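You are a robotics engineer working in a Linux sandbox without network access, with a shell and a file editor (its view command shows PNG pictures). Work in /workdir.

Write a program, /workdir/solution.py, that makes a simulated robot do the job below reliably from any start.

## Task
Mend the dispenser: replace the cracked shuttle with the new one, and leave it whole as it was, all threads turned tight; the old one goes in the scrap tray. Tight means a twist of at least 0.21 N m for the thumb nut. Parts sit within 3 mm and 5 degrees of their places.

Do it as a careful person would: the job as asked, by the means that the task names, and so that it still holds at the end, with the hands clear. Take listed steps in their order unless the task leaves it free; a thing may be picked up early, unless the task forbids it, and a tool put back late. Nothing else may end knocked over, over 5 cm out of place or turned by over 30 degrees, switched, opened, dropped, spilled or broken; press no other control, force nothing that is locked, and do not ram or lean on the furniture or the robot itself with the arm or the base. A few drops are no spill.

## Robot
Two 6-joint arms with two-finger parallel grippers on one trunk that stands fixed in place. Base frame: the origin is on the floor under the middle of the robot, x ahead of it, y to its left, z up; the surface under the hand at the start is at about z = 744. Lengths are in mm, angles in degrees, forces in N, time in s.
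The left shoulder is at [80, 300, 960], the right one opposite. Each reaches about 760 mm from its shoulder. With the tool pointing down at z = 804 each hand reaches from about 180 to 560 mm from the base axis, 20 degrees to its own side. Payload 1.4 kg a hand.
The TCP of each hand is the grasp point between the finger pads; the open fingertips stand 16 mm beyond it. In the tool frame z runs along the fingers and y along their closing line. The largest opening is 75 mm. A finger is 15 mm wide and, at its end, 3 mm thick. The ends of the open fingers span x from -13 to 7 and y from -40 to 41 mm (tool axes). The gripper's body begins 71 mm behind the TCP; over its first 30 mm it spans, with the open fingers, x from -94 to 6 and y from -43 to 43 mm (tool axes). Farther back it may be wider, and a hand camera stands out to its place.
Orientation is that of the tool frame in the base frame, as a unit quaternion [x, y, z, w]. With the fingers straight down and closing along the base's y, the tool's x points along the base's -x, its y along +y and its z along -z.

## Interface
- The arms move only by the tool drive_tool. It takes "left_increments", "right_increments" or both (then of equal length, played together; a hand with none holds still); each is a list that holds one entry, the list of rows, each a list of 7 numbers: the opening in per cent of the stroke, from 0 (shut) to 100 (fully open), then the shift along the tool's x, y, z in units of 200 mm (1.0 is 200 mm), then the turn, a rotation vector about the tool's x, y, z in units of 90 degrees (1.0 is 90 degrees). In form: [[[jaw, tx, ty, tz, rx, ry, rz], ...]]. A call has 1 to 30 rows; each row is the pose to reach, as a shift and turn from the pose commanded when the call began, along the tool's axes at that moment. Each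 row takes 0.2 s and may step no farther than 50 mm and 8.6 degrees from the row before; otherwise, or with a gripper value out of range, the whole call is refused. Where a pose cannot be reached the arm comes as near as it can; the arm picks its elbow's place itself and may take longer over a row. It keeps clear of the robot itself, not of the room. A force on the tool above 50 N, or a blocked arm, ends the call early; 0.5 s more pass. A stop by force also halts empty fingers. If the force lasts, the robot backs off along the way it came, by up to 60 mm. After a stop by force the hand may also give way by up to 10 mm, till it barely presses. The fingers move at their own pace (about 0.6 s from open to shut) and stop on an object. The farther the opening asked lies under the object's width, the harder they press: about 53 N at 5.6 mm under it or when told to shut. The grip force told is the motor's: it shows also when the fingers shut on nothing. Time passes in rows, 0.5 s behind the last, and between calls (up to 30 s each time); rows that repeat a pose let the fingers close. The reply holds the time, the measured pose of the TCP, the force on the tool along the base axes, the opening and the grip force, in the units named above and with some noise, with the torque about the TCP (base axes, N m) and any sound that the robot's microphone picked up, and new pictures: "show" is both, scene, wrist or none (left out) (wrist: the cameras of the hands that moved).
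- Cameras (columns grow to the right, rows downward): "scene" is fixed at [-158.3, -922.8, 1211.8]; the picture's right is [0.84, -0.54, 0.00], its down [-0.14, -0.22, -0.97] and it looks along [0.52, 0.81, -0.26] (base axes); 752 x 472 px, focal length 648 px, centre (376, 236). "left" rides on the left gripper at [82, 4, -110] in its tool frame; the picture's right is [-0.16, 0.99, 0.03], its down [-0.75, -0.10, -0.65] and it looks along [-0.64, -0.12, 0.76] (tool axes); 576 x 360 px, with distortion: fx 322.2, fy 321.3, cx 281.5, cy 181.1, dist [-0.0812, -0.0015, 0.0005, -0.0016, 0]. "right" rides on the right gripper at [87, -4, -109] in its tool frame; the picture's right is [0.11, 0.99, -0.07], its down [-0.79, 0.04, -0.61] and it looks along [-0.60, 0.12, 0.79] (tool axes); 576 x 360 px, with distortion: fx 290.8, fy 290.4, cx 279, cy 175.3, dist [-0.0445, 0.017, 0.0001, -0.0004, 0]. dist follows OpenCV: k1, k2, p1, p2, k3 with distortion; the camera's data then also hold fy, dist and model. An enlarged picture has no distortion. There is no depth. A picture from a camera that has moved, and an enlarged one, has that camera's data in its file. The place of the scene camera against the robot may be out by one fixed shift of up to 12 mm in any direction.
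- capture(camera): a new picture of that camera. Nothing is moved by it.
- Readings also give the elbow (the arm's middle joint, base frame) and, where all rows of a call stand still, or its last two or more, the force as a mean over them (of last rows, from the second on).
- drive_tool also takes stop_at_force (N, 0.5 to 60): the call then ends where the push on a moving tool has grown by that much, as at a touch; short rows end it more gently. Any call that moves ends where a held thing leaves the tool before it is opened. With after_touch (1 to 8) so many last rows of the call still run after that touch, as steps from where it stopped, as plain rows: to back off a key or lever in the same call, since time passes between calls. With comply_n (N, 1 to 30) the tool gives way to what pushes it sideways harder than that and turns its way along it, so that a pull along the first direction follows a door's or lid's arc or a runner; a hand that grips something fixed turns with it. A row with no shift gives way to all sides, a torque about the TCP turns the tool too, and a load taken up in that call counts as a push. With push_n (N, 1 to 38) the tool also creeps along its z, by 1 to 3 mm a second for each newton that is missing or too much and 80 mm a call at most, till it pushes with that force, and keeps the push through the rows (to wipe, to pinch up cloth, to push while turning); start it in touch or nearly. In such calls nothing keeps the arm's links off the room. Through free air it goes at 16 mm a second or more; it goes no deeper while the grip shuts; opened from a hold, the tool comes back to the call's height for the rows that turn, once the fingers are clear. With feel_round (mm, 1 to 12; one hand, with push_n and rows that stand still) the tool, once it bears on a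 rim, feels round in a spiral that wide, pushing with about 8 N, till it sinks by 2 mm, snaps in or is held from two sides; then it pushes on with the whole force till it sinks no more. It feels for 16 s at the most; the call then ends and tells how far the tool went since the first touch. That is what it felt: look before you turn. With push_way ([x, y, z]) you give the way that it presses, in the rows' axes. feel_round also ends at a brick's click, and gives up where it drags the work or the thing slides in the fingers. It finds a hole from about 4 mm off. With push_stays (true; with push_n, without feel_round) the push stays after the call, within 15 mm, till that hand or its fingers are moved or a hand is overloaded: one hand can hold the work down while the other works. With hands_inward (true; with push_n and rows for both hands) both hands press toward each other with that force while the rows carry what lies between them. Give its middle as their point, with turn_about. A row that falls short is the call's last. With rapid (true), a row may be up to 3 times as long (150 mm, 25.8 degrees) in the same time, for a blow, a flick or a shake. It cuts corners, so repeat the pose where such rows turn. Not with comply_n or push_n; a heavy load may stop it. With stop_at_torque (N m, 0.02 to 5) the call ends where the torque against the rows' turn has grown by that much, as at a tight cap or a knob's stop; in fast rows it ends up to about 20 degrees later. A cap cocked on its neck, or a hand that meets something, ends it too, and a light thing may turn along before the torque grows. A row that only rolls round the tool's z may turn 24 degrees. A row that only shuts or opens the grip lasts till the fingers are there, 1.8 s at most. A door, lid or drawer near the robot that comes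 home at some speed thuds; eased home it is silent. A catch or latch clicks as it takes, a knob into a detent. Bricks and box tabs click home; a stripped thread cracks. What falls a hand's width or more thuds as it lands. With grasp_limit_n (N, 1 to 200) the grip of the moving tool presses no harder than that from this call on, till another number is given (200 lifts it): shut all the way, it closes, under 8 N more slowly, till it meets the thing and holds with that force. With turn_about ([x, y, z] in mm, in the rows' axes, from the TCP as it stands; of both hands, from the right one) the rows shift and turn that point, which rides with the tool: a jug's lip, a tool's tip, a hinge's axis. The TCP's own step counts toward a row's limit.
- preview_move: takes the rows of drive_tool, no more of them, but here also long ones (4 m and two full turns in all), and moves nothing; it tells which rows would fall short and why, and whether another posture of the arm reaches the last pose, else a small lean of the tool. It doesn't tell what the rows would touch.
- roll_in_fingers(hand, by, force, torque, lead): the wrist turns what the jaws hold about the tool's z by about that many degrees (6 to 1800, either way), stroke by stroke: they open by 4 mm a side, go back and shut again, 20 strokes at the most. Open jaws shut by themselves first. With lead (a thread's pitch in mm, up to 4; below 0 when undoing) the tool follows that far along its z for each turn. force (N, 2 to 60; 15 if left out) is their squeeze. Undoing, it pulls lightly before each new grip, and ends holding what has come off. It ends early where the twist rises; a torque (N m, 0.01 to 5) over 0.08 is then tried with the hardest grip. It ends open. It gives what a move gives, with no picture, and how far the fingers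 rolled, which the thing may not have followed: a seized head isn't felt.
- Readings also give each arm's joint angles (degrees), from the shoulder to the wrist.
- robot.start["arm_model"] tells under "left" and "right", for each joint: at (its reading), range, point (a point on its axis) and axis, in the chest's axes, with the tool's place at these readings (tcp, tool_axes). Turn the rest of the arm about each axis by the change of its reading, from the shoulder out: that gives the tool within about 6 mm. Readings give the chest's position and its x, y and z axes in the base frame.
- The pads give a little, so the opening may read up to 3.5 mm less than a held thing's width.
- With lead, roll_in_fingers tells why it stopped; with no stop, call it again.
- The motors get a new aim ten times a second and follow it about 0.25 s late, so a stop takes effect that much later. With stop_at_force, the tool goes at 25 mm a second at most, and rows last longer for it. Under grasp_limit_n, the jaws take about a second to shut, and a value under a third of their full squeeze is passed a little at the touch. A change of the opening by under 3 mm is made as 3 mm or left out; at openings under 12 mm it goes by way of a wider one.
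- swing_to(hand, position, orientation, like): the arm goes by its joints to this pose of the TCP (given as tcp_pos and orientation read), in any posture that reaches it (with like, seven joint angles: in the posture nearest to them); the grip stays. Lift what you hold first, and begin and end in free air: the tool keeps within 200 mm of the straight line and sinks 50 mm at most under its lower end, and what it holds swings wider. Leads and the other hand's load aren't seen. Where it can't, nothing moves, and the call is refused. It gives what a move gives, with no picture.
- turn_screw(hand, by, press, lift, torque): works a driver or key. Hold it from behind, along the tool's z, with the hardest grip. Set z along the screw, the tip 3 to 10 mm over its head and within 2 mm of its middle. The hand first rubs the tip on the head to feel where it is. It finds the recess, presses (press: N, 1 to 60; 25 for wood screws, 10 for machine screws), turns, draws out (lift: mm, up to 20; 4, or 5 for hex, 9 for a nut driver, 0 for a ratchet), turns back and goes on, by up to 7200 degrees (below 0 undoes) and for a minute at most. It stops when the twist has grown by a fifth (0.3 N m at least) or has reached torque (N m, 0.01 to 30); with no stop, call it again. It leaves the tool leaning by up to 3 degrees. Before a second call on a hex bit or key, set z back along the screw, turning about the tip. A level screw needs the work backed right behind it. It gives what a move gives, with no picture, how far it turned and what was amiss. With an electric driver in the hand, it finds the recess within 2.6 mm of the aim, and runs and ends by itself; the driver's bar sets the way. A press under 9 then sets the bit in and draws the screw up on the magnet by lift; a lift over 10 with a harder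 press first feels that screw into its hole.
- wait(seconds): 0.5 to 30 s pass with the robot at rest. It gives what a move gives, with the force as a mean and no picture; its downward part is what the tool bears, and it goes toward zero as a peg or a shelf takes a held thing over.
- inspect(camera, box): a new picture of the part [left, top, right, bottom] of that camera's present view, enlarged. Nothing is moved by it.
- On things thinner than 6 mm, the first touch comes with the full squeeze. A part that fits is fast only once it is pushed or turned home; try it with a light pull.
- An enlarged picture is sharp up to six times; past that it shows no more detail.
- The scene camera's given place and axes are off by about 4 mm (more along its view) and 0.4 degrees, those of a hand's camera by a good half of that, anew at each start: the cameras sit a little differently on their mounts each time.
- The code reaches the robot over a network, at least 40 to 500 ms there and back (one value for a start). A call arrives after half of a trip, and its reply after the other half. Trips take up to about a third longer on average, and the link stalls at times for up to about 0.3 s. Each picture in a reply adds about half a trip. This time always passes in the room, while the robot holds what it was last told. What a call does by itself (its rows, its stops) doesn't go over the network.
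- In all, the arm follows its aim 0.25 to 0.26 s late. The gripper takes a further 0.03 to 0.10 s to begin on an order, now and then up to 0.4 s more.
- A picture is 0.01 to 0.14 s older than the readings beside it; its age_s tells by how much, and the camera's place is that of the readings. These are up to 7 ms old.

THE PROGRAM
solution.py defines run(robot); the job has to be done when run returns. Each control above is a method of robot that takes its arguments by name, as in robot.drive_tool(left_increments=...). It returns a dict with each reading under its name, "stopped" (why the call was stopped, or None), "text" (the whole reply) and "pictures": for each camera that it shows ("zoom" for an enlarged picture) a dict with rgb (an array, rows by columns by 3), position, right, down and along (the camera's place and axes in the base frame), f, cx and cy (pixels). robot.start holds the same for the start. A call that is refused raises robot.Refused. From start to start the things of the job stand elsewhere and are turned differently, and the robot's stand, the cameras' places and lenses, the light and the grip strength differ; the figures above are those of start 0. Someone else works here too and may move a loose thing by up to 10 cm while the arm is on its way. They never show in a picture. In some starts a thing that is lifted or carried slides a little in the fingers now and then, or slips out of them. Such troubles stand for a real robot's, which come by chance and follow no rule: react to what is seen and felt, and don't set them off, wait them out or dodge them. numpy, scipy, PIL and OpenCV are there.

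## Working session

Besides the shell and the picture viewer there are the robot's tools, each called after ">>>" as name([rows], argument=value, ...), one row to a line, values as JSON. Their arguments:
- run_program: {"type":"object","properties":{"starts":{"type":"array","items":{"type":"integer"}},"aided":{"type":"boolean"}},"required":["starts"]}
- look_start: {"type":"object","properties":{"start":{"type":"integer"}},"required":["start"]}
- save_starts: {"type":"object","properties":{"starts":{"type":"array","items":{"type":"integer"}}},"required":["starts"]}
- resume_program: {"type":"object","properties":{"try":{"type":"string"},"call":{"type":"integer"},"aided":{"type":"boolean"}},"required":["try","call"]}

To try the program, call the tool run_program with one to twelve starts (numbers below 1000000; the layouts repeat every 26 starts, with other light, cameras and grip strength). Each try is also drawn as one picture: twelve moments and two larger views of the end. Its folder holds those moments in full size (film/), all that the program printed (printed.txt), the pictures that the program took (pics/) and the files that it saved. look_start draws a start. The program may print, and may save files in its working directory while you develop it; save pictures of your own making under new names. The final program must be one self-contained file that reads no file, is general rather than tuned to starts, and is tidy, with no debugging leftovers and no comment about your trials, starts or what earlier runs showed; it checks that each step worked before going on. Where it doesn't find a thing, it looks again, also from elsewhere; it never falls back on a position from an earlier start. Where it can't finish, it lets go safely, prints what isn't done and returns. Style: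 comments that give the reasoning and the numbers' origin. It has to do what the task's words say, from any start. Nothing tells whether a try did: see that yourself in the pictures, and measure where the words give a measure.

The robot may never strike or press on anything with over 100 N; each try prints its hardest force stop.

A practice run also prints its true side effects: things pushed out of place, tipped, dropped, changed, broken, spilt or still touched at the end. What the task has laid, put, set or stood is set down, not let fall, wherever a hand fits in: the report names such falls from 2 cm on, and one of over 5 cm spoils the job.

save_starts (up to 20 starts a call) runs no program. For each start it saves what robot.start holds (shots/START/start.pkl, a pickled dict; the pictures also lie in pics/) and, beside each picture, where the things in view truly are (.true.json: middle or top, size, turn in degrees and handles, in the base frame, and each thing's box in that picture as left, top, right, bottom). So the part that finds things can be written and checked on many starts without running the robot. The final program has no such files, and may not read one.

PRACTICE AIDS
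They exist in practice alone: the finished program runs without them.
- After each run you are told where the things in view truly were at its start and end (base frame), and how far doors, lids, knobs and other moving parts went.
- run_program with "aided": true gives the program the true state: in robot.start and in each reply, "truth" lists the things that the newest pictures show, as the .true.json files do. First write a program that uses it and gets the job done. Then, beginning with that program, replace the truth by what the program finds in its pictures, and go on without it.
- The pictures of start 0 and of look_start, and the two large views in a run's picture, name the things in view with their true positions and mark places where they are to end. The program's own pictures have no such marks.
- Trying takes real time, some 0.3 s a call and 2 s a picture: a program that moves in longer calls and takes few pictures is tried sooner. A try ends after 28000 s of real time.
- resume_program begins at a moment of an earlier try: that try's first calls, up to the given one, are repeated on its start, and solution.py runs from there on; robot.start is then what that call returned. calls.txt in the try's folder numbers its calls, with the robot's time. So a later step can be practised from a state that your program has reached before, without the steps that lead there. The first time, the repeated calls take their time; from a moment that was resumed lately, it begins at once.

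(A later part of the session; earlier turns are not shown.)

```bash
cd /workdir && wc -l lib/*.py && cp -r lib /tmp/lib_c13a && cat lib/g_scene.py
```

```text
    19 lib/0_header.py
   155 lib/a_geometry.py
   187 lib/b_shapes.py
   248 lib/c_vision.py
   271 lib/d_arm.py
    57 lib/debug.py
   142 lib/e_room.py
   145 lib/f_find.py
   374 lib/g_scene.py
   203 lib/h_handling.py
   265 lib/i_nuts.py
   548 lib/j_job.py
  2614 total
# ---------------------------------------------------------------------------
# What the robot believes, and how it keeps that true by looking
# ---------------------------------------------------------------------------

# A shape that lies on its thing finds 0.65 to 0.95 of its edges; a stray fit finds under 0.45.
MATCH = 0.52


class Scene:
    def __init__(self, robot):
        self.link = Link(robot)
        self.arms = [Arm(self.link, side) for side in ("left", "right")]
        self.base = Thing("dispenser")
        self.hopper = Thing("hopper", self.base, np.eye(4))
        self.top = Thing("top plate", self.hopper, np.eye(4))
        self.nuts = [Thing("thumb nut", self.base, colour=BRASS) for _ in range(2)]
        self.old = Thing("cracked shuttle", self.base, colour=STRAW)
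        self.new = Thing("new shuttle", colour=TEAL)
        self.tray = Thing("scrap tray")
        self.things = [self.base, self.hopper, self.top, *self.nuts, self.old, self.new, self.tray]
        self.table = 744.  # the robot's data give this to a centimetre; calibrate() measures it
        self.size = self.place = self.tray_measures = None
        self.tray_sightings = []
        self.table_room = self.back_room = np.full(MAP.shape[:2], 100.)  # until the table is charted
        self.resize(1.)

    def resize(self, size):
        self.size, parts = size, Parts(size)
        self.base.body, self.hopper.body, self.top.body = parts.base, parts.guide, parts.top
        self.base.width = self.hopper.width = PLATE_WIDTH * size
        for nut, x in zip(self.nuts, (-ROD_X, ROD_X)):
            nut.body, nut.width, nut.local = parts.nut, NUT_WIDTH * size, shift(x * size, 0, NUT_SEAT * size)
        for shuttle in (self.old, self.new):
            shuttle.body, shuttle.width = parts.shuttle, SHUTTLE_WIDTH * size
        self.old.local = shift(0, (CHANNEL_END - NOSE) * size, CHANNEL_FLOOR * size)

    def at(self, x=0., y=0., z=0.):
        """The frame of a landmark on the dispenser."""
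        return self.base.where() @ shift(x * self.size, y * self.size, z * self.size)

    def other(self, arm):
        return self.arms[arm is self.arms[0]]

    def mounted(self):
        return [t for t in self.things if t.carrier]

    def placed(self, *besides):
        return [t.placed() for t in self.things if t.known() and t not in besides]

    def room(self, arm, *besides, alone=False):
        return Room(self, arm, besides, alone)

    # ---- going about ----

    def go(self, arm, goal, opening=None):
        """Travel through free air."""
        arm.leave()
        arm.trim = np.zeros(6)
        if norm((goal - arm.where())[:3, 3]) > 120:
            arm.residue = np.zeros(6)
        arm.opening = arm.opening if opening is None else opening
        arm.play(self.room(arm).path(goal, max(arm.opening, arm.width())))
        if norm((goal - arm.where())[:3, 3]) > 25:
            arm.relax()
            raise Trouble(f"something holds the {arm.side} arm up")

    def stand_by(self, arm):
        """Fold the arm, out of the other one's way and with the fingers over anything on the table."""
        heading = math.copysign(25, arm.linkage.root[1])
        spot = arm.linkage.root + 210 * about(2, heading)[:, 0]
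        goal = hand_at((*spot[:2], self.table + 270), heading, 10)
        if norm((goal - arm.where())[:3, 3]) > 30:
            self.go(arm, goal)

    def face(self, arm, point, turn, tilt, distance):
        """Look between the open fingertips at a place, from as nearly that side and distance as the arm can."""
        room, azimuth, eye = self.room(arm), bearing(point - arm.linkage.root), arm.mount[:3, 3]
        for part, farther, flatter in itertools.product((1, 0.75, 0.5, 0.25), (0, 50, 120), (0, 10, 20, 30)):
            R = hand_axes(azimuth + part * turn, tilt + flatter)
            goal = pose(R, point - R @ (eye + (TIP - eye) * (distance + farther) / norm(TIP - eye)))
            q = arm.angles_for(goal)
            if arm.slack(goal) > 6 and room.back_gap(q, STROKE) > 20 and room.clearances(q, STROKE).min() > 28:
                self.go(arm, goal, STROKE)
                return True
        return False

    # ---- looking ----

    def picture(self, arm, *enlarged):
        view, other = arm.picture(*enlarged), self.other(arm)
        keep_view(view)  #DBG
        points, radii = other.balls(other.angles(), other.width())
        for pixel, radius, depth in zip(view.project(points), radii, apply(inv(view.camera), points)[:, 2]):
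            if depth > 2 * radius:
                cv2.circle(view.clear, pixel.astype(int).tolist(), int((radius + 3) * view.focal[0] / depth), 0, -1)
        return view

    def overviews(self, arms):
        """Pictures of the table from high up, one place after another. The fingers hide another part in each."""
        for (x, y, heading), opening in zip([(300, 230, -25), (300, 230, 5), (370, 130, -45), (330, 130, -5),
                                             (260, 330, -10), (300, 230, 35)], itertools.cycle((STROKE, 15))):
            for arm in arms:
                side = np.sign(arm.linkage.root[1])
                goals = [hand_at((x, side * y, self.table + 275), side * heading, tilt) for tilt in (5, 12, 20, 30)]
                self.go(arm, max(goals, key=lambda goal: min(arm.slack(goal), 3)), opening)
                yield arm, self.picture(arm)

    def spot_dispenser(self, view):
        frame = self.base.local
        self.base.local = np.eye(4)
        bodies = [t.placed() for t in self.things if t.known() and isinstance(t.carrier, Thing) or t is self.base]
        self.base.local = frame
        guesses = [upright((*middle, self.table), direction + turn)
                   for middle, direction, length, width in patches(view, view.coloured(RED), self.table + NUT_SEAT)
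                   if 60 < length < 200 and 20 < width < 110 for turn in range(0, 360, 15)]
        if frame is not None:
            # The camera may be rolled by some degrees, and nearer or farther than it is read.
            middle = apply(frame, 80 * UP)
            ray = middle - view.camera[:3, 3]
            guesses += [nudged(frame, np.r_[farther * ray, roll * ray / norm(ray)], middle)
                        for farther in (-0.05, 0, 0.05) for roll in (-6, -3, 0, 3, 6)]
            guesses += [frame @ pose(about(2, turn)) for turn in range(-35, 36, 10)]
        return find(view, bodies, guesses, (20, 20, 20, 4, 4, 10), [], reach=50)[1:]

    def crowded(self, thing, T):
        """Whether something else is in the way of a thing's lying flat on the table there."""
        dots = apply(T, thing.body.dots) * [1, 1, 0] + (self.table + 7) * UP
        return bool(self.room(self.arms[0], thing, alone=True).gaps(dots).min() < 3)

    def spot(self, view, thing):
        """Where a view shows a loose nut or shuttle, as find() tells it."""
        mask = view.coloured(thing.colour)
        if thing in self.nuts:
            mask &= ~view.cover([t.placed() for t in (*self.nuts, self.old) if t is not thing and t.known()], 2)
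            levels = self.table + self.size * np.array([0, 9.8, GUIDE_SEAT, 74.6, NUT_SEAT])  # all it can lie on
            guesses = [shift(*middle, z) for z in levels for middle, _, length, _ in patches(view, mask, z + 12)
                       if 15 < length < 60 and on_map(self.table_room, middle) > 0
                       and (z == self.table or norm(middle - self.base.where()[:2, 3]) < 100)]
            doubt = (8, 8, 2, 1, 1, 0.01)
        else:
            if thing is self.old:
                mask &= ~view.cover([t.placed() for t in (self.base, *self.nuts) if t.known()], 2)
            # A patch that a finger cuts short may be either end of the shuttle.
            places = [upright((*middle, self.table), direction + turn) @ shift(y=y)
                      for middle, direction, length, width in patches(view, mask, self.table + 15)
                      if 60 < length < 240 and 15 < width < 110 and on_map(self.table_room, middle) > -25
                      for turn in (-90, 90) for y in (0, -20, 20)]
            # Where it can't lie flat, it rests on the dispenser's foot or the tray's rim with an end or as a whole.
            guesses = [T @ pose(about(0, pitch), z * UP) @ lying(thing.body, roll) for T in places
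                       for z, pitch in [(0, 0)] + [(12, -11), (12, 11), (20, 0)] * self.crowded(thing, T)
                       for roll in (0, 90, 180, -90)]
            doubt = (15, 15, 4, 1.5, 1.5, 10)
        if thing.known() and thing.carrier is None:
            guesses.append(thing.where())
        return find(view, [(thing.body, np.eye(4))], guesses, doubt, self.placed(thing), thing.colour)

    def spot_tray(self, views):
        """A side may have been taken for the floor's edge beside it, so each is also tried farther in and out."""
        others = self.placed(self.tray)
        T, halves, match = find_tray(views, others, self.table)
        fits = [fit_tray(views, *guess, others, self.tray_measures)
                for guess in [(T, halves)] * (match > 0.3) + self.tray_sightings[-1:]]
        if not fits:
            return None, 0., None
        best = max(fits, key=lambda found: found[1])
        for axis, side, step in itertools.product(np.eye(2), (-1, 1), (-7, 7)):
            T, halves = best[0] @ shift(*side * step * axis), best[2][:2] + step * axis
            best = max(best, fit_tray(views, T, halves, others, self.tray_measures), key=lambda found: found[1])
        log('tray', match, halves, best[1], best[2], best[0][:3, 3], bearing(best[0][:3, 0]))  #DBG
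        return best

    def how_it_lies(self, views, shuttle, T):
        """A shuttle's two ends and four faces look much alike, so all views vote on which is where.

        The right lie leads by 30 to 60 points in a good view; what was believed before counts for 20.
        """
        body, others = shuttle.body, self.placed(shuttle)

        def votes(P):
            fits = [search([view], [(body, np.eye(4))], P, (5, 5, 3, 1, 1, 2), others, reach=12)[0] for view in views]
            points = [evidence([view], [(body, seen)], others) for view, seen in zip(views, fits)]
            believed = shuttle.known() and norm(offset(P, shuttle.where())[3:]) < 30
            return sum(points) + 20 * believed, fits[np.argmax(points)]

        place = T @ inv(lying(body, roll_of(T)))
        lies = [votes(P @ lying(body, roll)) for P in (place, place @ upright((0, 6.5 * self.size, 0), 180))
                for roll in (0, 90, 180, -90)]
        log('votes', np.round([v for v, _ in lies]))  #DBG
        best = max(lies, key=lambda lie: lie[0])[1]
        return T if norm(offset(T, best)[3:]) < 30 else best

    def note(self, thing, views):
        """Take a loose thing's place from the views. Returns whether they show it well enough."""
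        if thing is self.tray:
            T, share, measures = self.spot_tray(views)
        else:
            _, T, share = max((self.spot(view, thing) for view in views), key=lambda found: found[0])
        log('note', thing.name, share, T if T is None else (T[:3, 3], bearing(T[:3, 0])))  #DBG
        if share < MATCH + 0.08:
            thing.last_seen = T if share > MATCH - 0.1 else thing.last_seen
            return False
        if thing is self.tray:
            thing.body = tray_body(*measures)
            self.tray_sightings.append((T, measures[:2]))
        elif thing not in self.nuts:
            T = self.how_it_lies(views, thing, T)
        rest = lying(thing.body, roll_of(T))
        place = T @ inv(rest)
        leans = thing not in self.nuts and lean(place) > 5 and self.crowded(thing, T)
        thing.put(T if leans else upright(place[:3, 3], bearing(place[:3, 0])) @ rest)
        return True

    def seek(self, thing, earlier=()):
        """Look for a thing: where it was last, then all over the table, then with the scene camera.

        Earlier views that still hold may be given to go with the new ones.
        """
        arms = [arm for arm in self.arms if not any(t.carrier is arm for t in self.things)]

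        def from_close_by():
            if thing.known():
                thing.lose()
            if thing.last_seen is None:
                return False
            point, thing.last_seen = thing.last_seen[:3, 3] * [1, 1, 0.5] + self.table / 2 * UP, None
            for arm in sorted(arms, key=lambda a: norm(point - a.linkage.root)):
                self.stand_by(self.other(arm))
                views = [self.picture(arm) for turn in (-55, 0, 55) if self.face(arm, point, turn, 0, 340)]
                if views and self.note(thing, [*views, *earlier]):
                    return True
                self.stand_by(arm)
            return False

        def scene_view():
            yield None, View(self.link.call("capture", camera="scene")["pictures"]["scene"])

        if not from_close_by():
            for _, view in itertools.chain(self.overviews(arms), scene_view()):
                self.note(thing, [view])
                if from_close_by():
                    return
            raise Trouble(f"the {thing.name} is nowhere to be seen")

    def look(self, arm, *enlarged):
        """Take a picture, and an enlarged one if asked, and correct the hand's pose by the dispenser in them."""
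        views = [self.picture(arm)] + ([self.picture(arm, *enlarged)] if enlarged else [])
        fixed = [self.base] + [self.hopper, self.top] * (self.hopper.carrier is self.base)
        place, tool = self.base.where(), arm.where()
        bodies, others = [(t.body, inv(place) @ t.where()) for t in fixed], self.placed(*fixed)
        T, share = search(views[:1], bodies, place, (5, 5, 5, 1, 1, 2), others, tool[:3, 3])
        if share < MATCH + 0.08:
            T, share = max((T, share), self.spot_dispenser(views[0]), key=lambda found: found[1])
        if share < MATCH:
            overlay('lost', views[0], [(b, T @ P) for b, P in bodies]); log('look lost', share)  #DBG
            raise Trouble("the dispenser isn't seen where it was")
        if enlarged:
            T = fit(views, bodies, T, (1, 1, 1, 0.5, 0.5, 0.5), others, tool[:3, 3], (5, 3, 2))[0]
        # Small differences are the arm's; larger ones mean that the dispenser has moved.
        arm.residue = np.zeros(6)
        seen = arm.where() @ inv(tool) @ T
        now = upright((*apply(seen, 100 * UP)[:2], place[2, 3]), bearing(seen[:3, 0]))
        moved = np.linalg.norm(offset(place, now).reshape(2, 3), axis=1)
        if (moved > [5, 2]).any() and self.other(arm).way_out is None:
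            self.base.put(now)
        arm.correct(self.base.where() @ inv(T) @ tool)
        for view in views:
            view.camera = arm.where() @ arm.mount
        log('look', arm.side, share, 'res', arm.residue, 'moved', moved)  #DBG
        if (np.linalg.norm(offset(place, T).reshape(2, 3), axis=1) > [20, 10]).any():
            raise Trouble("the dispenser has moved")
        return views

    def refine(self, views, thing, doubt, pivot=None, least=MATCH - 0.1):
        """Fit a thing near where it is believed to be, going by the last view first. Returns whether it is there.

        A thing that may have swung about a pivot is tried at several angles about its most doubtful axis.
        """
        scale, place, found = views[-1].focal[0] / views[0].focal[0], thing.where(), []
        swing = np.r_[0, 0, 0, max(doubt[3:]) * place[:3, np.argmax(doubt[3:])]]
        for part in (0,) if pivot is None else (0, 0.8, -0.8, 1.6, -1.6):
            T, share = search(views[::-1], [(thing.body, np.eye(4))], place, doubt, self.placed(thing), pivot,
                              1 + int(3 * min(doubt[:2]) * scale), math.sqrt(scale),
                              nudged(place, part * swing, pivot))
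            found.append((evidence(views, [(thing.body, T)], self.placed(thing)) * (1 - 0.06 * abs(part)), share, T))
        _, share, T = max(found, key=lambda entry: entry[0])
        log('refine', thing.name, share, offset(np.eye(4), inv(place) @ T))  #DBG
        overlay(thing.name[:3], views[-1], [(thing.body, T)], self.placed(thing))  #DBG
        if share > least:
            thing.put(T, thing.carrier)
        return share > least

    # ---- the first look round ----

    def calibrate(self, sightings):
        """Fit the joints' offsets and the dispenser's place and size to sightings of it.

        A sighting is (share, arm, read angles, the dispenser's pose before the camera if it were of size 1).
        The offsets are a few degrees, the size within some percent, the table within a centimetre.
        Returns the worst miss, as a multiple of the usual one.
        """
        def misses(x):
            middle = shift(z=100)
            place, rows = upright(x[12:15], x[15]) @ middle, [x[:12] / 2.5, [(x[14] - 744) / 10, (x[16] - 1) / 0.05]]
            for _, arm, q, T in sightings:
                first = 6 * self.arms.index(arm)
                seen = arm.linkage.tool(q + x[first:first + 6]) @ arm.mount @ pose(T[:3, :3], x[16] * T[:3, 3])
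                rows.append(offset(place, seen @ middle) / [1, 1, 1, 0.25, 0.25, 0.25] * 300 / norm(T[:3, 3]))
            return np.concatenate(rows)

        place = self.base.where()
        result = least_squares(misses, np.r_[np.zeros(12), place[:3, 3], bearing(place[:3, 0]), 1], x_scale="jac")
        for arm, offsets in zip(self.arms, result.x[:12].reshape(2, 6)):
            arm.offsets = offsets
        self.base.put(upright(result.x[12:15], result.x[15]))
        self.table = result.x[14]
        self.resize(result.x[16])
        log('calib', result.x[:16], round(result.x[16] * 1000), 'worst', np.abs(result.fun).max())  #DBG
        return np.abs(result.fun).max()

    def survey(self):
        """Find the dispenser, measure it and the arms against each other, and find the other things."""
        for arm in self.arms:
            arm.relax()
            T = arm.where()
            if T[2, 3] < self.table + 240:
                arm.move(pose(T[:3, :3] @ about(1, -12), (*T[:2, 3], self.table + 250)), 30)
        self.base.local = self.new.local = self.tray.local = None
        overviews = ((arm, arm.angles(), arm.width(), view) for arm, view in self.overviews(self.arms))
        shots = list(itertools.islice(overviews, 4))
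        for arm in self.arms:
            first = View(self.link.start["pictures"][arm.side]), self.link.start[arm.side + "_gripper_width"]
            arm.learn_mount([first] + [(view, width) for a, _, width, view in shots if a is arm])
        sightings = []

        def sight(arm, q, view):
            view.camera = arm.pose_at(q) @ arm.mount
            T, share = self.spot_dispenser(view)
            log('sight', arm.side, share)  #DBG
            if share > MATCH + 0.08:
                self.base.put(T)
                T = inv(view.camera) @ T
                sightings.append((share, arm, q, pose(T[:3, :3], T[:3, 3] / self.size)))
                sightings.sort(key=lambda sighting: -sighting[0])
                # Where they disagree, the poorest is taken for a stray fit.
                while self.calibrate(sightings) > (8 if sightings[-1][0] > 0.7 else 4) and len(sightings) > 1:
                    sightings.pop()

        for arm, q, _, view in shots:
            sight(arm, q, view)
        while not sightings:
            shots.append(next(overviews, None))
            if shots[-1] is None:
                raise Trouble("the dispenser is nowhere to be seen")
            sight(*shots[-1][:2], shots[-1][3])
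        for arm in self.arms[::-1]:
            self.stand_by(self.other(arm))
            for turn, tilt, distance in ((0, 5, 400), (-50, 15, 300), (0, 35, 300), (50, 15, 300), (0, 5, 270)):
                if self.face(arm, self.at(z=95)[:3, 3], turn, tilt, distance):
                    shots.append((arm, arm.angles(), arm.width(), self.picture(arm)))
                    sight(arm, arm.angles(), shots[-1][3])
            if sum(sighting[1] is arm for sighting in sightings) < 3:
                raise Trouble(f"the {arm.side} camera doesn't show the dispenser well enough")
        views = [view for *_, view in shots]
        for arm, q, _, view in shots:
            view.camera = arm.pose_at(q) @ arm.mount
        self.kept = (sightings, [(a, q, w, View.__new__(View)) for a, q, w, v in shots]); [k[3].__dict__.update({a: b for a, b in v.__dict__.items() if a not in ('tone', 'edges')}) for k, v in zip(self.kept[1], views)]  #DBG
        if not self.note(self.new, views):
            self.seek(self.new)
        if self.note(self.tray, views):
            self.table_room, self.back_room = chart_table(views, self.placed(), self.table)
        self.seek(self.tray, views)  # its measures need a closer look
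        self.tray_measures = self.tray.body.starts.max(0) - [1.5, 1.5, 0]
        self.place = self.base.where()
        self.table_room, self.back_room = chart_table(views, self.placed(), self.table)
```

```bash
cd /workdir && cat lib/h_handling.py
```

```text
# ---------------------------------------------------------------------------
# Taking things, and setting them down
# ---------------------------------------------------------------------------

# Things travel this far over the table: clear of the tray's rim, and not far to fall if they slip.
HOVER = 44 * UP
# The doubt in the pose of a shuttle that can only have slid along its channel.
IN_CHANNEL = (0.5, 4, 0.3, 0.3, 0.01, 0.3)


def nut_grasp(heading, tilt):
    """The pads' middle on the nut's axis, their tips 3 mm over what it sits on."""
    return hand_at(about(2, heading) @ [-3.5, 0, 3], heading, tilt)


def bar_grasps():
    """Ways to hold a shuttle by its sides, each with its merit: the nearer its middle, the better."""
    return [(1.5 - abs(y) / 50, hand_at((0, y - 5 * way, 5), 90 * way, tilt))
            for y, tilt, way in itertools.product((0, -25, 25), (12, 26, 37, 47), (1, -1))]


def cross_grasps(size):
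    """Ways to hold a shuttle by the two faces of its knob, for when it lies across the arm."""
    return [(0.6, hand_at((-5 * way, KNOB * size, 18 * size), 90 - 90 * way, tilt))
            for tilt, way in itertools.product((12, 26, 42, 52), (1, -1))]


def from_the_front(grasp):
    """Whether the hand comes at the knob from in front, as it does at the dispenser. The knob then hides the rest."""
    return bool(grasp[1, 2] > 0.5 and grasp[1, 3] < -40)


def closing_axis(grasp):
    """Along which of a thing's axes the fingers close."""
    return np.argmax(np.abs(grasp[:3, 1]))


class Handling(Scene):
    def see(self, arm, thing):
        """Look at a thing that lies under the open hand, and bring its place up to date."""
        if thing in (self.base, self.hopper):
            self.look(arm)
            return
        if thing.carrier is None:
            views = [self.picture(arm)]
            doubt = (8, 8, 4, 1, 1, 0.01 if thing in self.nuts else 6)
        else:
            views = self.look(arm)
            doubt = (5, 5, 0.2, 0.5, 0.5, 0.01) if thing in self.nuts else IN_CHANNEL
        # From the hover a loose thing is sought afresh, as someone may have moved it.
        near = thing.carrier is not None or arm.way_out is not None
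        if not (near and self.refine(views, thing, doubt) or self.note(thing, views)
                or self.refine(views, thing, doubt, least=MATCH + 0.18)):
            thing.lose()
            raise Trouble(f"the {thing.name} isn't where it was")

    def take(self, arm, thing, grasp, spare, way_out=HOVER):
        """Grip a thing. grasp is the tool's pose in its frame; the fingers open by `spare` more than its width."""
        planned = thing.where()
        if thing in (self.old, self.new):
            thing.width = self.size * (SHUTTLE_WIDTH, KNOB_WIDTH, BAR_HEIGHT)[closing_axis(grasp)]

        def goal():
            self.see(arm, thing)
            T = thing.where()
            T = pose(planned[:3, :3], T[:3, 3]) if thing in self.nuts else T
            if (np.linalg.norm(offset(planned, T).reshape(2, 3), axis=1) > [18, 12]).any():
                if thing.carrier is None and thing is not self.base:
                    thing.lose()
                raise Trouble(f"the {thing.name} lies otherwise than it seemed")
            return T @ grasp

        self.go(arm, shift(*way_out) @ planned @ grasp, min(thing.width + spare, STROKE))
        arm.descend(shift(z=3) @ goal(), way_out)
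        aim = goal()
        arm.glide(aim, tremor=0.7)
        miss = inv(aim) @ arm.where()
        arm.grip(0)
        if not arm.holds(thing.width):
            raise Trouble(f"the fingers shut to {arm.width():.0f} mm, which isn't the {thing.name}")
        # The pads centre what they hold and square it up.
        thing.carrier, thing.local = arm, inv(grasp @ pose(about(1, rotvec(miss)[1]), miss[:3, 3] * [1, 0, 1]))

    def feel_load(self, thing):
        if not thing.carrier.holds(thing.width):
            raise Trouble(f"the {thing.name} has slipped out of the fingers")

    def see_load(self, views, thing):
        """Find how a thing lies in the fingers. Between flat pads it can only slide and pitch."""
        self.feel_load(thing)
        doubts = ((1, 3, 3, 6, 0.7, 0.01 if thing in self.nuts else 0.7), (3, 1, 3, 3, 6, 0.7), (3, 3, 1, 0.7, 0.7, 6))
        pads = apply(thing.carrier.where(), PADS)
        return self.refine(views, thing, doubts[closing_axis(inv(thing.local))], pads)

    def set_down(self, thing, spot, spare, way_out=HOVER, early=10.):
        """Lower a held thing from over a spot until it rests, and let go. It may come to rest so many mm early."""
        arm = thing.carrier
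        goal = spot @ inv(thing.local)
        self.feel_load(thing)
        if thing not in self.nuts:
            arm.settle(shift(*0.8 * way_out) @ goal, 2.5)
        arm.way_out = way_out
        # In short stages, since a hand that is held up creeps forward and drags along what it rests on.
        for height in np.arange(-4, (arm.where() - goal)[2, 3] - 5, 10)[::-1]:
            if arm.glide(shift(z=height) @ goal, 5, tremor=0.6)[2] < -5:
                break
        self.feel_load(thing)
        log('RESTS', (arm.where() - goal)[2, 3])  #DBG
        if (arm.where() - goal)[2, 3] > early:
            raise Trouble(f"the {thing.name} meets something on its way down")
        T = thing.where()
        arm.release(thing.width + spare)
        thing.put(upright((*T[:2, 3], apply(spot, thing.body.starts)[:, 2].min()), bearing(T[:3, 0])))
        arm.leave()

    def ease(self, room, T):
        """The merit of coming down round a shuttle; less if the hand gets near what stands at the back."""
        opening = SHUTTLE_WIDTH * self.size + 26
        merit = room.merit([T, shift(*HOVER) @ T], opening)
        if merit > 0.3:
            merit = min(merit, max(0.3, room.back_gap(room.arm.angles_for(T), opening) / 30))
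        return merit

    def free_spots(self, thing):
        """Poses in which a thing could lie on bare table, each with its merit."""
        room, dice = self.room(self.arms[0], thing), np.random.default_rng(0)
        for cell in dice.permutation(MAP[(self.table_room > 40) & (MAP[..., 0] < 650) & (abs(MAP[..., 1]) < 400)]):
            spot = upright((*cell, self.table), dice.uniform(0, 360))
            dots = apply(spot, thing.body.dots)
            merit = min(on_map(self.table_room, dots).min() / 35, room.gaps(dots).min() / 30)
            if merit > 0.6:
                yield merit, spot

    def lay_aside(self, thing, tip=0.):
        """Lay a held thing on the table, tipped toward upright if asked. How it then lies has to be seen afresh."""
        arm, grasp, roll = thing.carrier, inv(thing.local), roll_of(thing.where())
        self.stand_by(self.other(arm))
        room, lie = self.room(arm, thing), lying(thing.body, roll - math.copysign(tip, roll))
        options = []
        for merit, spot in itertools.islice(self.free_spots(thing), 1000):
            distance = norm((spot - thing.where())[:3, 3])
            options.append((min(merit, self.ease(room, spot @ lie @ grasp), 1) - distance / 1000, spot))
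        merit, spot = max(options, key=lambda option: option[0], default=(0, None))
        if merit <= 0:
            raise Trouble(f"there is no place to lay the {thing.name}")
        goal = spot @ lie @ grasp
        self.go(arm, shift(*HOVER) @ goal)
        spare, way_out = (12, -goal[:3, :3] @ HOVER) if tip else (26, HOVER)
        self.set_down(thing, spot @ lie, spare, way_out, math.inf)
        thing.lose()

    def plan(self, thing, holds, use):
        """The best hold to begin with, and where to lay the thing for another hold (None if that one will do).

        Holds are (merit, arm, grasp); use(arm, grasp) is their merit for what comes next. Merits are
        multiplied like chances, and each laying down costs a fifth.
        """
        def chances(merits):
            return np.sqrt(np.clip(merits, 0, 1.2) / 1.2)

        rooms = {arm: self.room(arm, thing, alone=True) for arm in self.arms}
        if thing.carrier in self.arms:
            first, holds = np.r_[1, np.zeros(len(holds))], [(1.5, thing.carrier, inv(thing.local))] + holds
        else:
            first = chances([min(merit, self.ease(rooms[arm], thing.where() @ grasp)) for merit, arm, grasp in holds])
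        worth, spots = chances([use(arm, grasp) for _, arm, grasp in holds]), [None] * len(holds)
        if (first * worth).max() <= 0.7 * worth.max():
            free = list(itertools.islice(self.free_spots(thing), 300))
            table = chances([[min(roomy, merit, self.ease(rooms[arm], spot @ grasp)) for merit, arm, grasp in holds]
                             for roomy, spot in free]).reshape(-1, len(holds))
            for _, (row, (_, spot)) in itertools.product(range(3), zip(table, free)):
                through = row * (row * worth).max() * (0.8 - norm((spot - thing.where())[:3, 3]) / 4000)
                for better in np.flatnonzero(through > worth):
                    worth[better], spots[better] = through[better], spot
        best = np.argmax(first * worth)
        if first[best] * worth[best] < 0.1:
            raise Trouble(f"no arm can take the {thing.name} as it is needed")
        log('PLAN', (first * worth).max(), holds[best][1].side, 'tilt', 180 - lean(holds[best][2]), holds[best][2][:3, 3], None if spots[best] is None else (spots[best][:3, 3], bearing(spots[best][:3, 0])))  #DBG
        return *holds[best][1:], spots[best]

    def bring(self, shuttle, use, more_grasps=()):
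        """Get a shuttle into a hand so that it can be used, and return that arm."""
        for _ in range(8):
            if not shuttle.known():
                self.seek(shuttle)
            roll = roll_of(shuttle.where())
            grasps = bar_grasps() if roll else [*more_grasps, *bar_grasps(), *cross_grasps(self.size)]
            holds = [(merit, arm, spun(shuttle.body, -roll) @ grasp) for arm in self.arms for merit, grasp in grasps]
            arm, grasp, spot = self.plan(shuttle, holds, (lambda *_: 1.5) if roll else use)
            self.stand_by(self.other(arm))
            if shuttle.carrier is not arm:
                self.take(arm, shuttle, grasp, 26)
                arm.leave()
                if not from_the_front(grasp):
                    self.see_load([self.picture(arm)], shuttle)
            if roll:
                self.lay_aside(shuttle, 52)  # it topples onto its next face from 40 degrees on
            elif spot is None:
                return arm
            else:
                self.go(arm, shift(*HOVER) @ spot @ inv(shuttle.local))
                self.set_down(shuttle, spot, 26, HOVER, math.inf)
        raise Trouble(f"the {shuttle.name} doesn't come to lie as it is needed")
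```

```bash
cd /workdir && cat lib/i_nuts.py lib/e_room.py
```

```text
# ---------------------------------------------------------------------------
# The thumb nuts
# ---------------------------------------------------------------------------

PITCH = 1.  # of a 6 mm thread
# Twists (N m) for stops, which go by what lies beyond the joints' friction. A free nut stays under SNUG.
# TIGHT is half as much again as the task asks, and about what the pads can hold on the nut's rim.
SNUG, ASKED, TIGHT = 0.1, 0.21, 0.33
# A single reading of the twist includes the joints' friction, up to 0.2 N m on a free nut.
STIFF = 0.35
# A nut that is off waits on the top plate, between the peg in the middle and its rod: this part of the way out.
BERTH = 0.53


class NutHand:
    """A hand at a nut on its rod. It is tilted, since the arm can't point straight down this far out and
    this high, and so it turns the nut by swinging round it, stroke by stroke."""

    def __init__(self, scene, nut, rod):
        self.scene, self.nut, self.rod = scene, nut, rod
        seat, options = scene.at(rod, 0, NUT_SEAT)[:3, 3], []
        for arm, tilt in itertools.product(scene.arms, (25, 33, 41)):
            room = scene.room(arm, *scene.things, alone=True)
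            headings = bearing(seat - arm.linkage.root) + np.arange(-80, 81, 5)
            free = [room.merit([shift(*seat + z * UP) @ nut_grasp(heading, tilt) for z in (0, 40)], 42) > 0.5
                    for heading in headings]
            for good, run in itertools.groupby(zip(free, headings), key=lambda entry: entry[0]):
                run = [heading for _, heading in run]
                options.append((good * (run[-1] - run[0]) - 1.5 * tilt, arm, tilt, run[0], run[-1]))
        _, self.arm, self.tilt, self.low, self.high = max(options, key=lambda option: option[0])
        if max(option[0] for option in options) < -20:
            raise Trouble("neither arm can turn the nut where it is")
        self.middle, self.opening = (self.low + self.high) / 2, nut.width + 17
        self.press = 4.
        log('NUTHAND', self.arm.side, self.tilt, self.low, self.high)  #DBG
        if nut.carrier is not scene.other(self.arm):
            scene.stand_by(scene.other(self.arm))

    @property
    def rise(self):
        """How far the nut stands over its seat."""
        return self.nut.local[2, 3] - NUT_SEAT * self.scene.size

    @rise.setter
    def rise(self, height):
        self.nut.put(self.scene.at(self.rod, 0, NUT_SEAT) @ shift(z=height), self.scene.base)

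    def heading(self):
        return self.middle + wrap(bearing(self.arm.where()[:3, 1]) - 90 - self.middle)

    def at(self, heading, higher=0.):
        return shift(*self.nut.where()[:3, 3] + higher * UP) @ nut_grasp(heading, self.tilt)

    def arc(self, start, end, pace, press=0.):
        count = max(1, math.ceil(abs(end - start) / pace))
        return [self.arm.pressing(self.at(h), -press * UP) for h in np.linspace(start, end, count + 1)[1:]]

    def measure(self, closely=False):
        """See where the hand is, and how high the nut stands."""
        views = self.scene.look(self.arm, *[apply(self.nut.where(), 5 * UP), 70] * closely)
        if not self.scene.refine(views, self.nut, (0.2, 0.2, 3, 0.5, 0.5, 0.01)):
            raise Trouble("the thumb nut isn't seen on its rod")
        self.rise = self.rise
        log('RISE', self.rise)  #DBG

    def approach(self, heading):
        self.scene.go(self.arm, self.at(heading, 30), self.opening)
        self.measure()
        self.arm.descend(self.at(heading, 1), 32 * UP)
        if self.arm.angles()[2] < 50:  # with the elbow this straight, the hand's error changes even on so short a way
            self.scene.look(self.arm)
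            self.arm.glide(self.at(heading), tremor=0.7)

    def stroke(self, start, end, press=0., pace=20.):
        """Open, swing to the start, shut and turn the nut to the end."""
        now = self.heading()
        back, turn = self.arc(now, start, 20), self.arc(start, end, pace, press)
        loosen = self.arc(now, now, 1) * 2 if self.arm.opening == 0 else []
        openings = [0, self.opening][:len(loosen)] + [self.opening] * (len(back) + 1) + [0] * (len(turn) + 1)
        self.arm.play(loosen + back + back[-1:] * 2 + turn, openings)
        self.feel()
        self.rise += PITCH * (end - start) / 360
        log('  twist', self.twist())  #DBG

    def feel(self):
        if not self.arm.holds(self.nut.width):
            raise Trouble("the fingers have missed the thumb nut")

    def twist(self):
        return self.arm.twist(self.nut.where()[:3, 3])

    def let_go(self):
        self.arm.release(self.opening)
        self.arm.leave()

    def stood_firm(self, before):
        """Whether the dispenser has kept its pose. It stands free, so if not, it is pressed down harder from now on."""
        self.measure()
        turned = abs(offset(before, self.scene.base.where())[5]) > 3
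        self.press += 8 * turned
        if self.press > 20:
            raise Trouble("the dispenser turns along with the thumb nut")
        return not turned

    def break_loose(self):
        """The first turn is short, in case the dispenser turns along."""
        while True:
            before = self.scene.base.where()
            self.stroke(self.middle - 8, self.middle, self.press, 2)
            self.arm.play(self.arc(self.heading(), self.heading(), 1))
            if self.stood_firm(before):
                return

    def unscrew(self):
        """Ends with the nut in the hand, over its rod."""
        self.approach(self.middle - 8)
        self.break_loose()
        aside = self.handy(self.scene.at(BERTH * self.rod, 0, NUT_SEAT)[:3, 3])
        turned = measured = 0.
        while turned < 12 * 360:
            self.stroke(self.low, self.high)
            turned += self.high - self.low
            if turned - measured > 600:
                self.measure()
                measured = turned
            # Five to seven turns of thread hold it.
            if (self.rise > 4.4 or turned > 6 * 360) and self.lift_off(aside, turned > 7.5 * 360):
                return
        raise Trouble("the thumb nut doesn't come off")

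    def lift_off(self, heading, surely):
        """Try the nut with a light pull: on its thread it gives under 2 mm. A harder one would walk the dispenser."""
        def pull(higher, force):
            self.arm.play([self.arm.pressing(self.at(heading, higher), force * UP)] * 2)
            log('PULL', self.rise, self.arm.where()[2, 3] - height)  #DBG
            return self.arm.where()[2, 3] - height

        self.stroke(heading, heading)
        grasp, height = inv(self.arm.where()) @ self.nut.where(), self.arm.where()[2, 3]
        if (pull(4, 3) < 2.8 and not surely) or pull(14, 0.5) < 6:
            return False
        self.nut.put(upright((self.arm.where() @ grasp)[:3, 3], self.heading() - 90), self.arm)
        return True

    def handy(self, point):
        """The heading from which the fingers have most room around a nut at this point."""
        room, headings = self.scene.room(self.arm, self.nut), np.arange(self.low + 5, self.high - 4, 5)
        merits = [room.merit([shift(*point + z * UP) @ nut_grasp(h, self.tilt) for z in (8, 30)], self.nut.width + 12)
                  - abs(h - self.middle) / 500 for h in headings]
        return headings[np.argmax(merits)]

    def carry(self, x):
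        """Bring the held nut over a place on the top plate. It passes close over the rod, so a slip is no great fall.

        Returns the hand's heading.
        """
        scene, arm = self.scene, self.arm
        heading = np.clip(self.heading(), self.low + 5, self.high - 5)
        here, there = self.nut.where()[:3, 3], scene.at(x, 0, ROD_TOP)[:3, 3] + 4 * UP
        goal = self.upright_at(there, heading) @ inv(self.nut.local)
        if norm(there - here) > 60:
            scene.go(arm, shift(z=15) @ goal)
        elif here[2] < there[2] - 1:
            arm.settle(shift(*(here - there)[:2]) @ goal, 2)
        arm.way_out = 20 * UP
        arm.settle(goal, 2)
        return heading

    def park(self):
        scene = self.scene
        scene.see_load(scene.look(self.arm), self.nut)
        heading = self.carry(BERTH * self.rod)
        scene.set_down(self.nut, self.upright_at(scene.at(BERTH * self.rod, 0, NUT_SEAT)[:3, 3], heading), 11, 28 * UP)
        self.nut.put(self.nut.where(), scene.top)
        scene.see(self.arm, self.nut)

    def upright_at(self, point, heading):
        """The held nut's pose when it stands at a point, with the hand at a heading."""
        return upright(point, heading + math.copysign(90, self.nut.local[1, 0]))

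    def fetch(self):
        scene, nut = self.scene, self.nut
        if not nut.known():
            scene.seek(nut)
            scene.stand_by(scene.other(self.arm))
        room, point = scene.room(self.arm, nut), nut.where()[:3, 3]
        if point[2] > scene.at(z=NUT_SEAT - 10)[2, 3]:
            grasp = nut_grasp(self.handy(point), self.tilt)
        else:
            grasp = max((nut_grasp(heading, tilt) for tilt in (25, 12, 37, 47) for heading in range(0, 360, 10)),
                        key=lambda g: room.merit([shift(*point + z * UP) @ g for z in (4, 30)], nut.width + 13))
        nut.put(upright(point, bearing(grasp[:3, 1])), nut.carrier)  # it is round, so it counts as held along its x
        scene.take(self.arm, nut, inv(nut.where()) @ shift(*point) @ grasp, 13, 28 * UP)

    def set_on_rod(self):
        """The nut drops 6 mm onto the rod if it comes down within a millimetre of it; else it stays on top."""
        scene, arm = self.scene, self.arm
        heading = self.carry(self.rod)

        def over(height, aside=0 * UP):
            top = scene.at(self.rod, 0, ROD_TOP)[:3, 3]
            return self.upright_at(top + aside + height * UP, heading) @ inv(self.nut.local)

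        for attempt in range(12):
            # The first tries go to the place seen, the later ones round it in a widening spiral.
            aside = 0.6 * math.sqrt(max(attempt - 1, 0)) * about(2, 137 * attempt)[:, 0]
            if attempt % 3 == 0:
                if not scene.see_load(scene.look(arm, scene.at(self.rod, 0, ROD_TOP + 3)[:3, 3], 65), self.nut):
                    raise Trouble("the thumb nut lies askew in the fingers")
            arm.settle(over(3, aside), 1.)
            miss = arm.glide(over(-4, aside), 2.5, -UP, tremor=0.6)
            scene.feel_load(self.nut)
            log('PECK', attempt, miss)  #DBG
            if miss[2] > -1.5:
                self.rise = (ROD_TOP - NUT_SEAT) * scene.size - 6
                arm.way_out = 30 * UP
                return
            arm.move(over(6))
        raise Trouble("the thumb nut doesn't go onto its rod")

    def screw(self, way):
        """Screw the nut down by so many mm. Returns whether it ran freely."""
        angle = 360 * way / PITCH
        count = math.ceil(angle / (self.high - self.low))
        for _ in range(count):
            self.stroke(self.middle + angle / count / 2, self.middle - angle / count / 2, 1.5)
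            if self.twist() > STIFF:
                return False
        return True

    def run_down(self):
        """Screw the nut down to just over the plate. Alone it can't be tightened: it would only tip the plate.

        Its height is seen to 0.7 mm, so it is left that far up.
        """
        for _ in range(6):
            if self.rise < 2.6:
                self.screw(self.rise - 0.7)
                return
            if not self.screw(min(self.rise - 1.6, 2)):
                self.stroke(self.low, self.high)  # it has begun crooked
            self.measure(bool(self.rise < 2.6))
        raise Trouble(f"the thumb nut stays {self.rise:.1f} mm over the plate")

    def wring(self, twist, angle, pace):
        """Turn the nut on until the twist is reached. Returns how far it went; infinity if the angle wasn't enough."""
        start = min(self.high, self.middle + angle / 2)
        self.approach(start)
        before = self.scene.base.where()
        self.stroke(start, start, self.press)
        turn, start = self.arc(start, 2 * self.middle - start, pace, self.press), self.heading()
        stopped = self.arm.play(turn, stop_at_torque=twist)
        self.feel()
        turned = start - self.heading() if stopped else math.inf
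        log('WRING', stopped, start - self.heading(), twist)  #DBG
        self.let_go()
        if not stopped and twist > SNUG:
            self.stood_firm(before)
        return turned

    def slacken(self, angle):
        self.approach(self.middle - angle / 2)
        self.stroke(self.middle - angle / 2, self.middle + angle / 2, self.press, 3)
        log('WRING', True, -angle, 0.1)  #DBG
        self.let_go()
# ---------------------------------------------------------------------------
# Keeping clear of things
# ---------------------------------------------------------------------------

# The robot's beam, with the mast and the two shoulders on it, as the scene camera shows them.
STAND = Body([Prism(rect(-140, 160, -440, 440), 795, 860), Prism(disc(40, -40), 860, 1600)]
             + [Prism(disc(52, 80, y), 860, 1020) for y in (-300, 300)])


class Room:
    """What an arm has to keep clear of: the things, the table, the stand, and the other arm unless it is alone."""

    def __init__(self, scene, arm, besides, alone):
        self.scene, self.arm, other = scene, arm, scene.other(arm)
        self.other = None if alone else other.balls(other.angles(), other.width())
        things = [t for t in scene.things if t.known() and t not in besides]
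        self.load = np.vstack([np.zeros((0, 3))] + [apply(t.local, t.body.dots) for t in things if t.carrier is arm])
        placed = [(STAND, np.eye(4))] + [t.placed() for t in things if t.carrier is not arm]
        blocks = [(inv(T), block) for body, T in placed for block in body.blocks()]
        self.into = np.array([T for T, _ in blocks])
        low, high = (np.array([end(block, 0) for _, block in blocks]) for end in (np.min, np.max))
        # A round block is a line with a radius, any other is a box.
        self.radius = np.array([(len(block) == 64) * np.ptp(block[:, 0]) / 2 for _, block in blocks])[:, None]
        self.middle, self.half = (high + low) / 2, (high - low) / 2 - self.radius * [1, 1, 0]

    def gaps(self, points, blocks=None):
        """Each point's distance from the nearest block, or from the nearest of the first so many."""
        local = points @ self.into[:, :3, :3].transpose(0, 2, 1) + (self.into[:, :3, 3] - self.middle)[:, None]
        out = np.abs(local) - self.half[:, None]
        flat = np.linalg.norm(np.maximum(out[..., :2], 0), axis=2) + np.minimum(out[..., :2].max(2), 0) - self.radius
        inside = np.minimum(np.maximum(flat, out[..., 2]), 0)
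        return (np.hypot(np.maximum(flat, 0), np.maximum(out[..., 2], 0)) + inside)[:blocks].min(0)

    def clearances(self, q, opening, working=False):
        """The smallest gap around the arm and its load, and what the robot's own guard leaves to spare.

        At work, fingers and load may come close to things.
        """
        points, radii = self.arm.balls(q, opening)
        if len(self.load):
            points = np.vstack([apply(self.arm.pose_at(q), self.load), points])
            radii = np.r_[np.zeros(len(self.load)), radii]
        gaps, heights = self.gaps(points) - radii, points[:, 2] - radii - self.scene.table
        if working:
            near = len(self.load) + 2 * len(FINGER_BALLS)
            gaps[:near] *= 2
            heights[:near] += 50
        if self.other:
            gaps = np.minimum(gaps, (cdist(points, self.other[0]) - self.other[1]).min(1) - radii)
        # The robot won't let a camera come near its beam, and it judges that by the readings alone.
        read = apply(self.arm.linkage.tool(q) @ self.arm.mount, [CAMERA_BALL[:3]])
        return np.array([min(gaps.min(), heights.min()), 2 * (self.gaps(read, 1)[0] - CAMERA_BALL[3] - 8)])

    def back_gap(self, q, opening):
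        """How far the arm stays before or above what stands at the back. Leaflets are some 280 mm tall."""
        points, radii = self.arm.balls(q, opening)
        gaps = np.maximum(on_map(self.scene.back_room, points), points[:, 2] - self.scene.table - 280)
        return (gaps - radii).min()

    def merit(self, poses, opening):
        """How well the arm can work at all these poses: 1 or more with ease, 0 or less not at all."""
        merit = 1.5
        for q in map(self.arm.angles_for, poses):
            merit = min(merit, self.arm.linkage.slack(q) / 10)
            if merit <= 0:
                break
            merit = min(merit, self.clearances(q, opening, True).min() / 20)
        return merit

    def risk(self, postures, opening):
        """A rough chance that a way goes wrong although it is free.

        What slips out of the fingers tumbles if it falls far, and is lost if it falls past the table's edge.
        What stands at the back of the table has not been measured, so the hand had better stay in front of it.
        """
        scene, tools = self.scene, np.array([self.arm.linkage.tool(q + self.arm.offsets) for q in postures])
        bad = 0.2 + np.clip([(25 - self.back_gap(q, opening)) / 10 for q in postures], 0, 5)
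        if len(self.load):
            middles = tools @ np.r_[self.load.mean(0), 1]
            excess = np.maximum(middles[:, 2] - scene.table - 60, 0)
            near_edge = np.clip(1 - on_map(scene.table_room, middles) / (40 + excess / 3), 0, 1.5)
            bad += np.minimum(excess / 150, 1) + near_edge
        return 1e-4 * bad[1:] @ np.linalg.norm(np.diff(tools[:, :3] * [60, 60, 60, 1], axis=0), axis=(1, 2))

    def path(self, goal, opening):
        """Postures, one a row, by which the joints get from their present command to the goal's."""
        linkage, dice = self.arm.linkage, np.random.default_rng(0)
        first, last = ends = [linkage.angles(self.arm.commanded), self.arm.pressing(goal)]
        tools = [linkage.tool(q)[:3, 3] for q in ends]
        at_ends = np.array([self.clearances(q, opening) - 2 for q in ends])

        def between(stops, step, turn):
            postures = []
            for a, b in zip(stops, stops[1:]):
                poses = [linkage.tool(a + (b - a) * t) for t in np.linspace(0, 1, 5)]
                ways = np.array([offset(S, T) for S, T in zip(poses, poses[1:])]) / np.repeat([step, turn], 3)
                count = max(1, math.ceil(4 * np.linalg.norm(ways.reshape(-1, 3), axis=1).max()))
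                postures += [a + (b - a) * k / count for k in range(1, count + 1)]
            return postures

        def detour(q, back, aside, up):
            moved = linkage.angles(shift(*about(2, q[0]) @ [-back, aside, up]) @ linkage.tool(q))
            return np.clip(moved, linkage.limits[:, 0] + [8, 8, 25, 8, 8, 8], linkage.limits[:, 1] - 8)

        def routes():
            """Straight; then up and back at either end; then the best so far, bent at random."""
            yield ends
            for up, down, back in sorted(itertools.product((0, 40, 90, 160), (0, 40, 90, 160), (15, 70)), key=sum):
                yield [first, detour(first, back, 0, up), detour(last, back, 0, down), last]
            for _ in range(400 if len(self.load) else 120):
                size, line = dice.uniform(0.1, 1), between(best or ends, 30., 12.)
                places = np.sort(dice.uniform(0, 1, 3)) if best else (0, dice.uniform(), 0.999)
                way = dice.normal(0, 60 * size, 3) if best else dice.uniform([0, -40, 0], [80, 40, 160])
                yield [first] + [detour(line[int(t * len(line))] + size * dice.normal(0, [4, 2, 2, 10, 10, 10]), *way)
                                 for t in places] + [last]

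        def tightness(q):
            """0 with all the room that is wanted, 1 or more with too little.

            The joints trail their command by up to some 15 mm, hence 25 mm; less will do only near a tight end.
            """
            far = cdist(tools, [linkage.tool(q)[:3, 3]])
            wanted, least = np.minimum((at_ends + far / 4).min(0), 25), np.minimum((at_ends + far / 10).min(0), 6) - 1
            return max(((wanted - self.clearances(q, opening)) / (wanted - least)).max(), 0)

        best, best_cost = None, math.inf
        for stops in routes():
            postures, worst = between(stops, 15., 6.), 0.
            risk = self.risk([first] + postures, opening)
            for q in dice.permutation(postures):
                worst = max(worst, tightness(q))
                if worst >= 1 or risk + 0.3 * worst ** 2 >= best_cost:
                    break
            else:
                best, best_cost = stops, risk + 0.3 * worst ** 2
                kept = worst, risk  #DBG
                if best_cost < 0.005 + 0.0004 * len(postures):  # little more than its length alone costs
                    break
        if best is None:
            raise Trouble(f"the {self.arm.side} arm has no free way")
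        log('path', len(best), 1 - kept[0], at_ends.ravel(), 100 * kept[1], len(self.load))  #DBG
        return between(best, 30., 12.)
```

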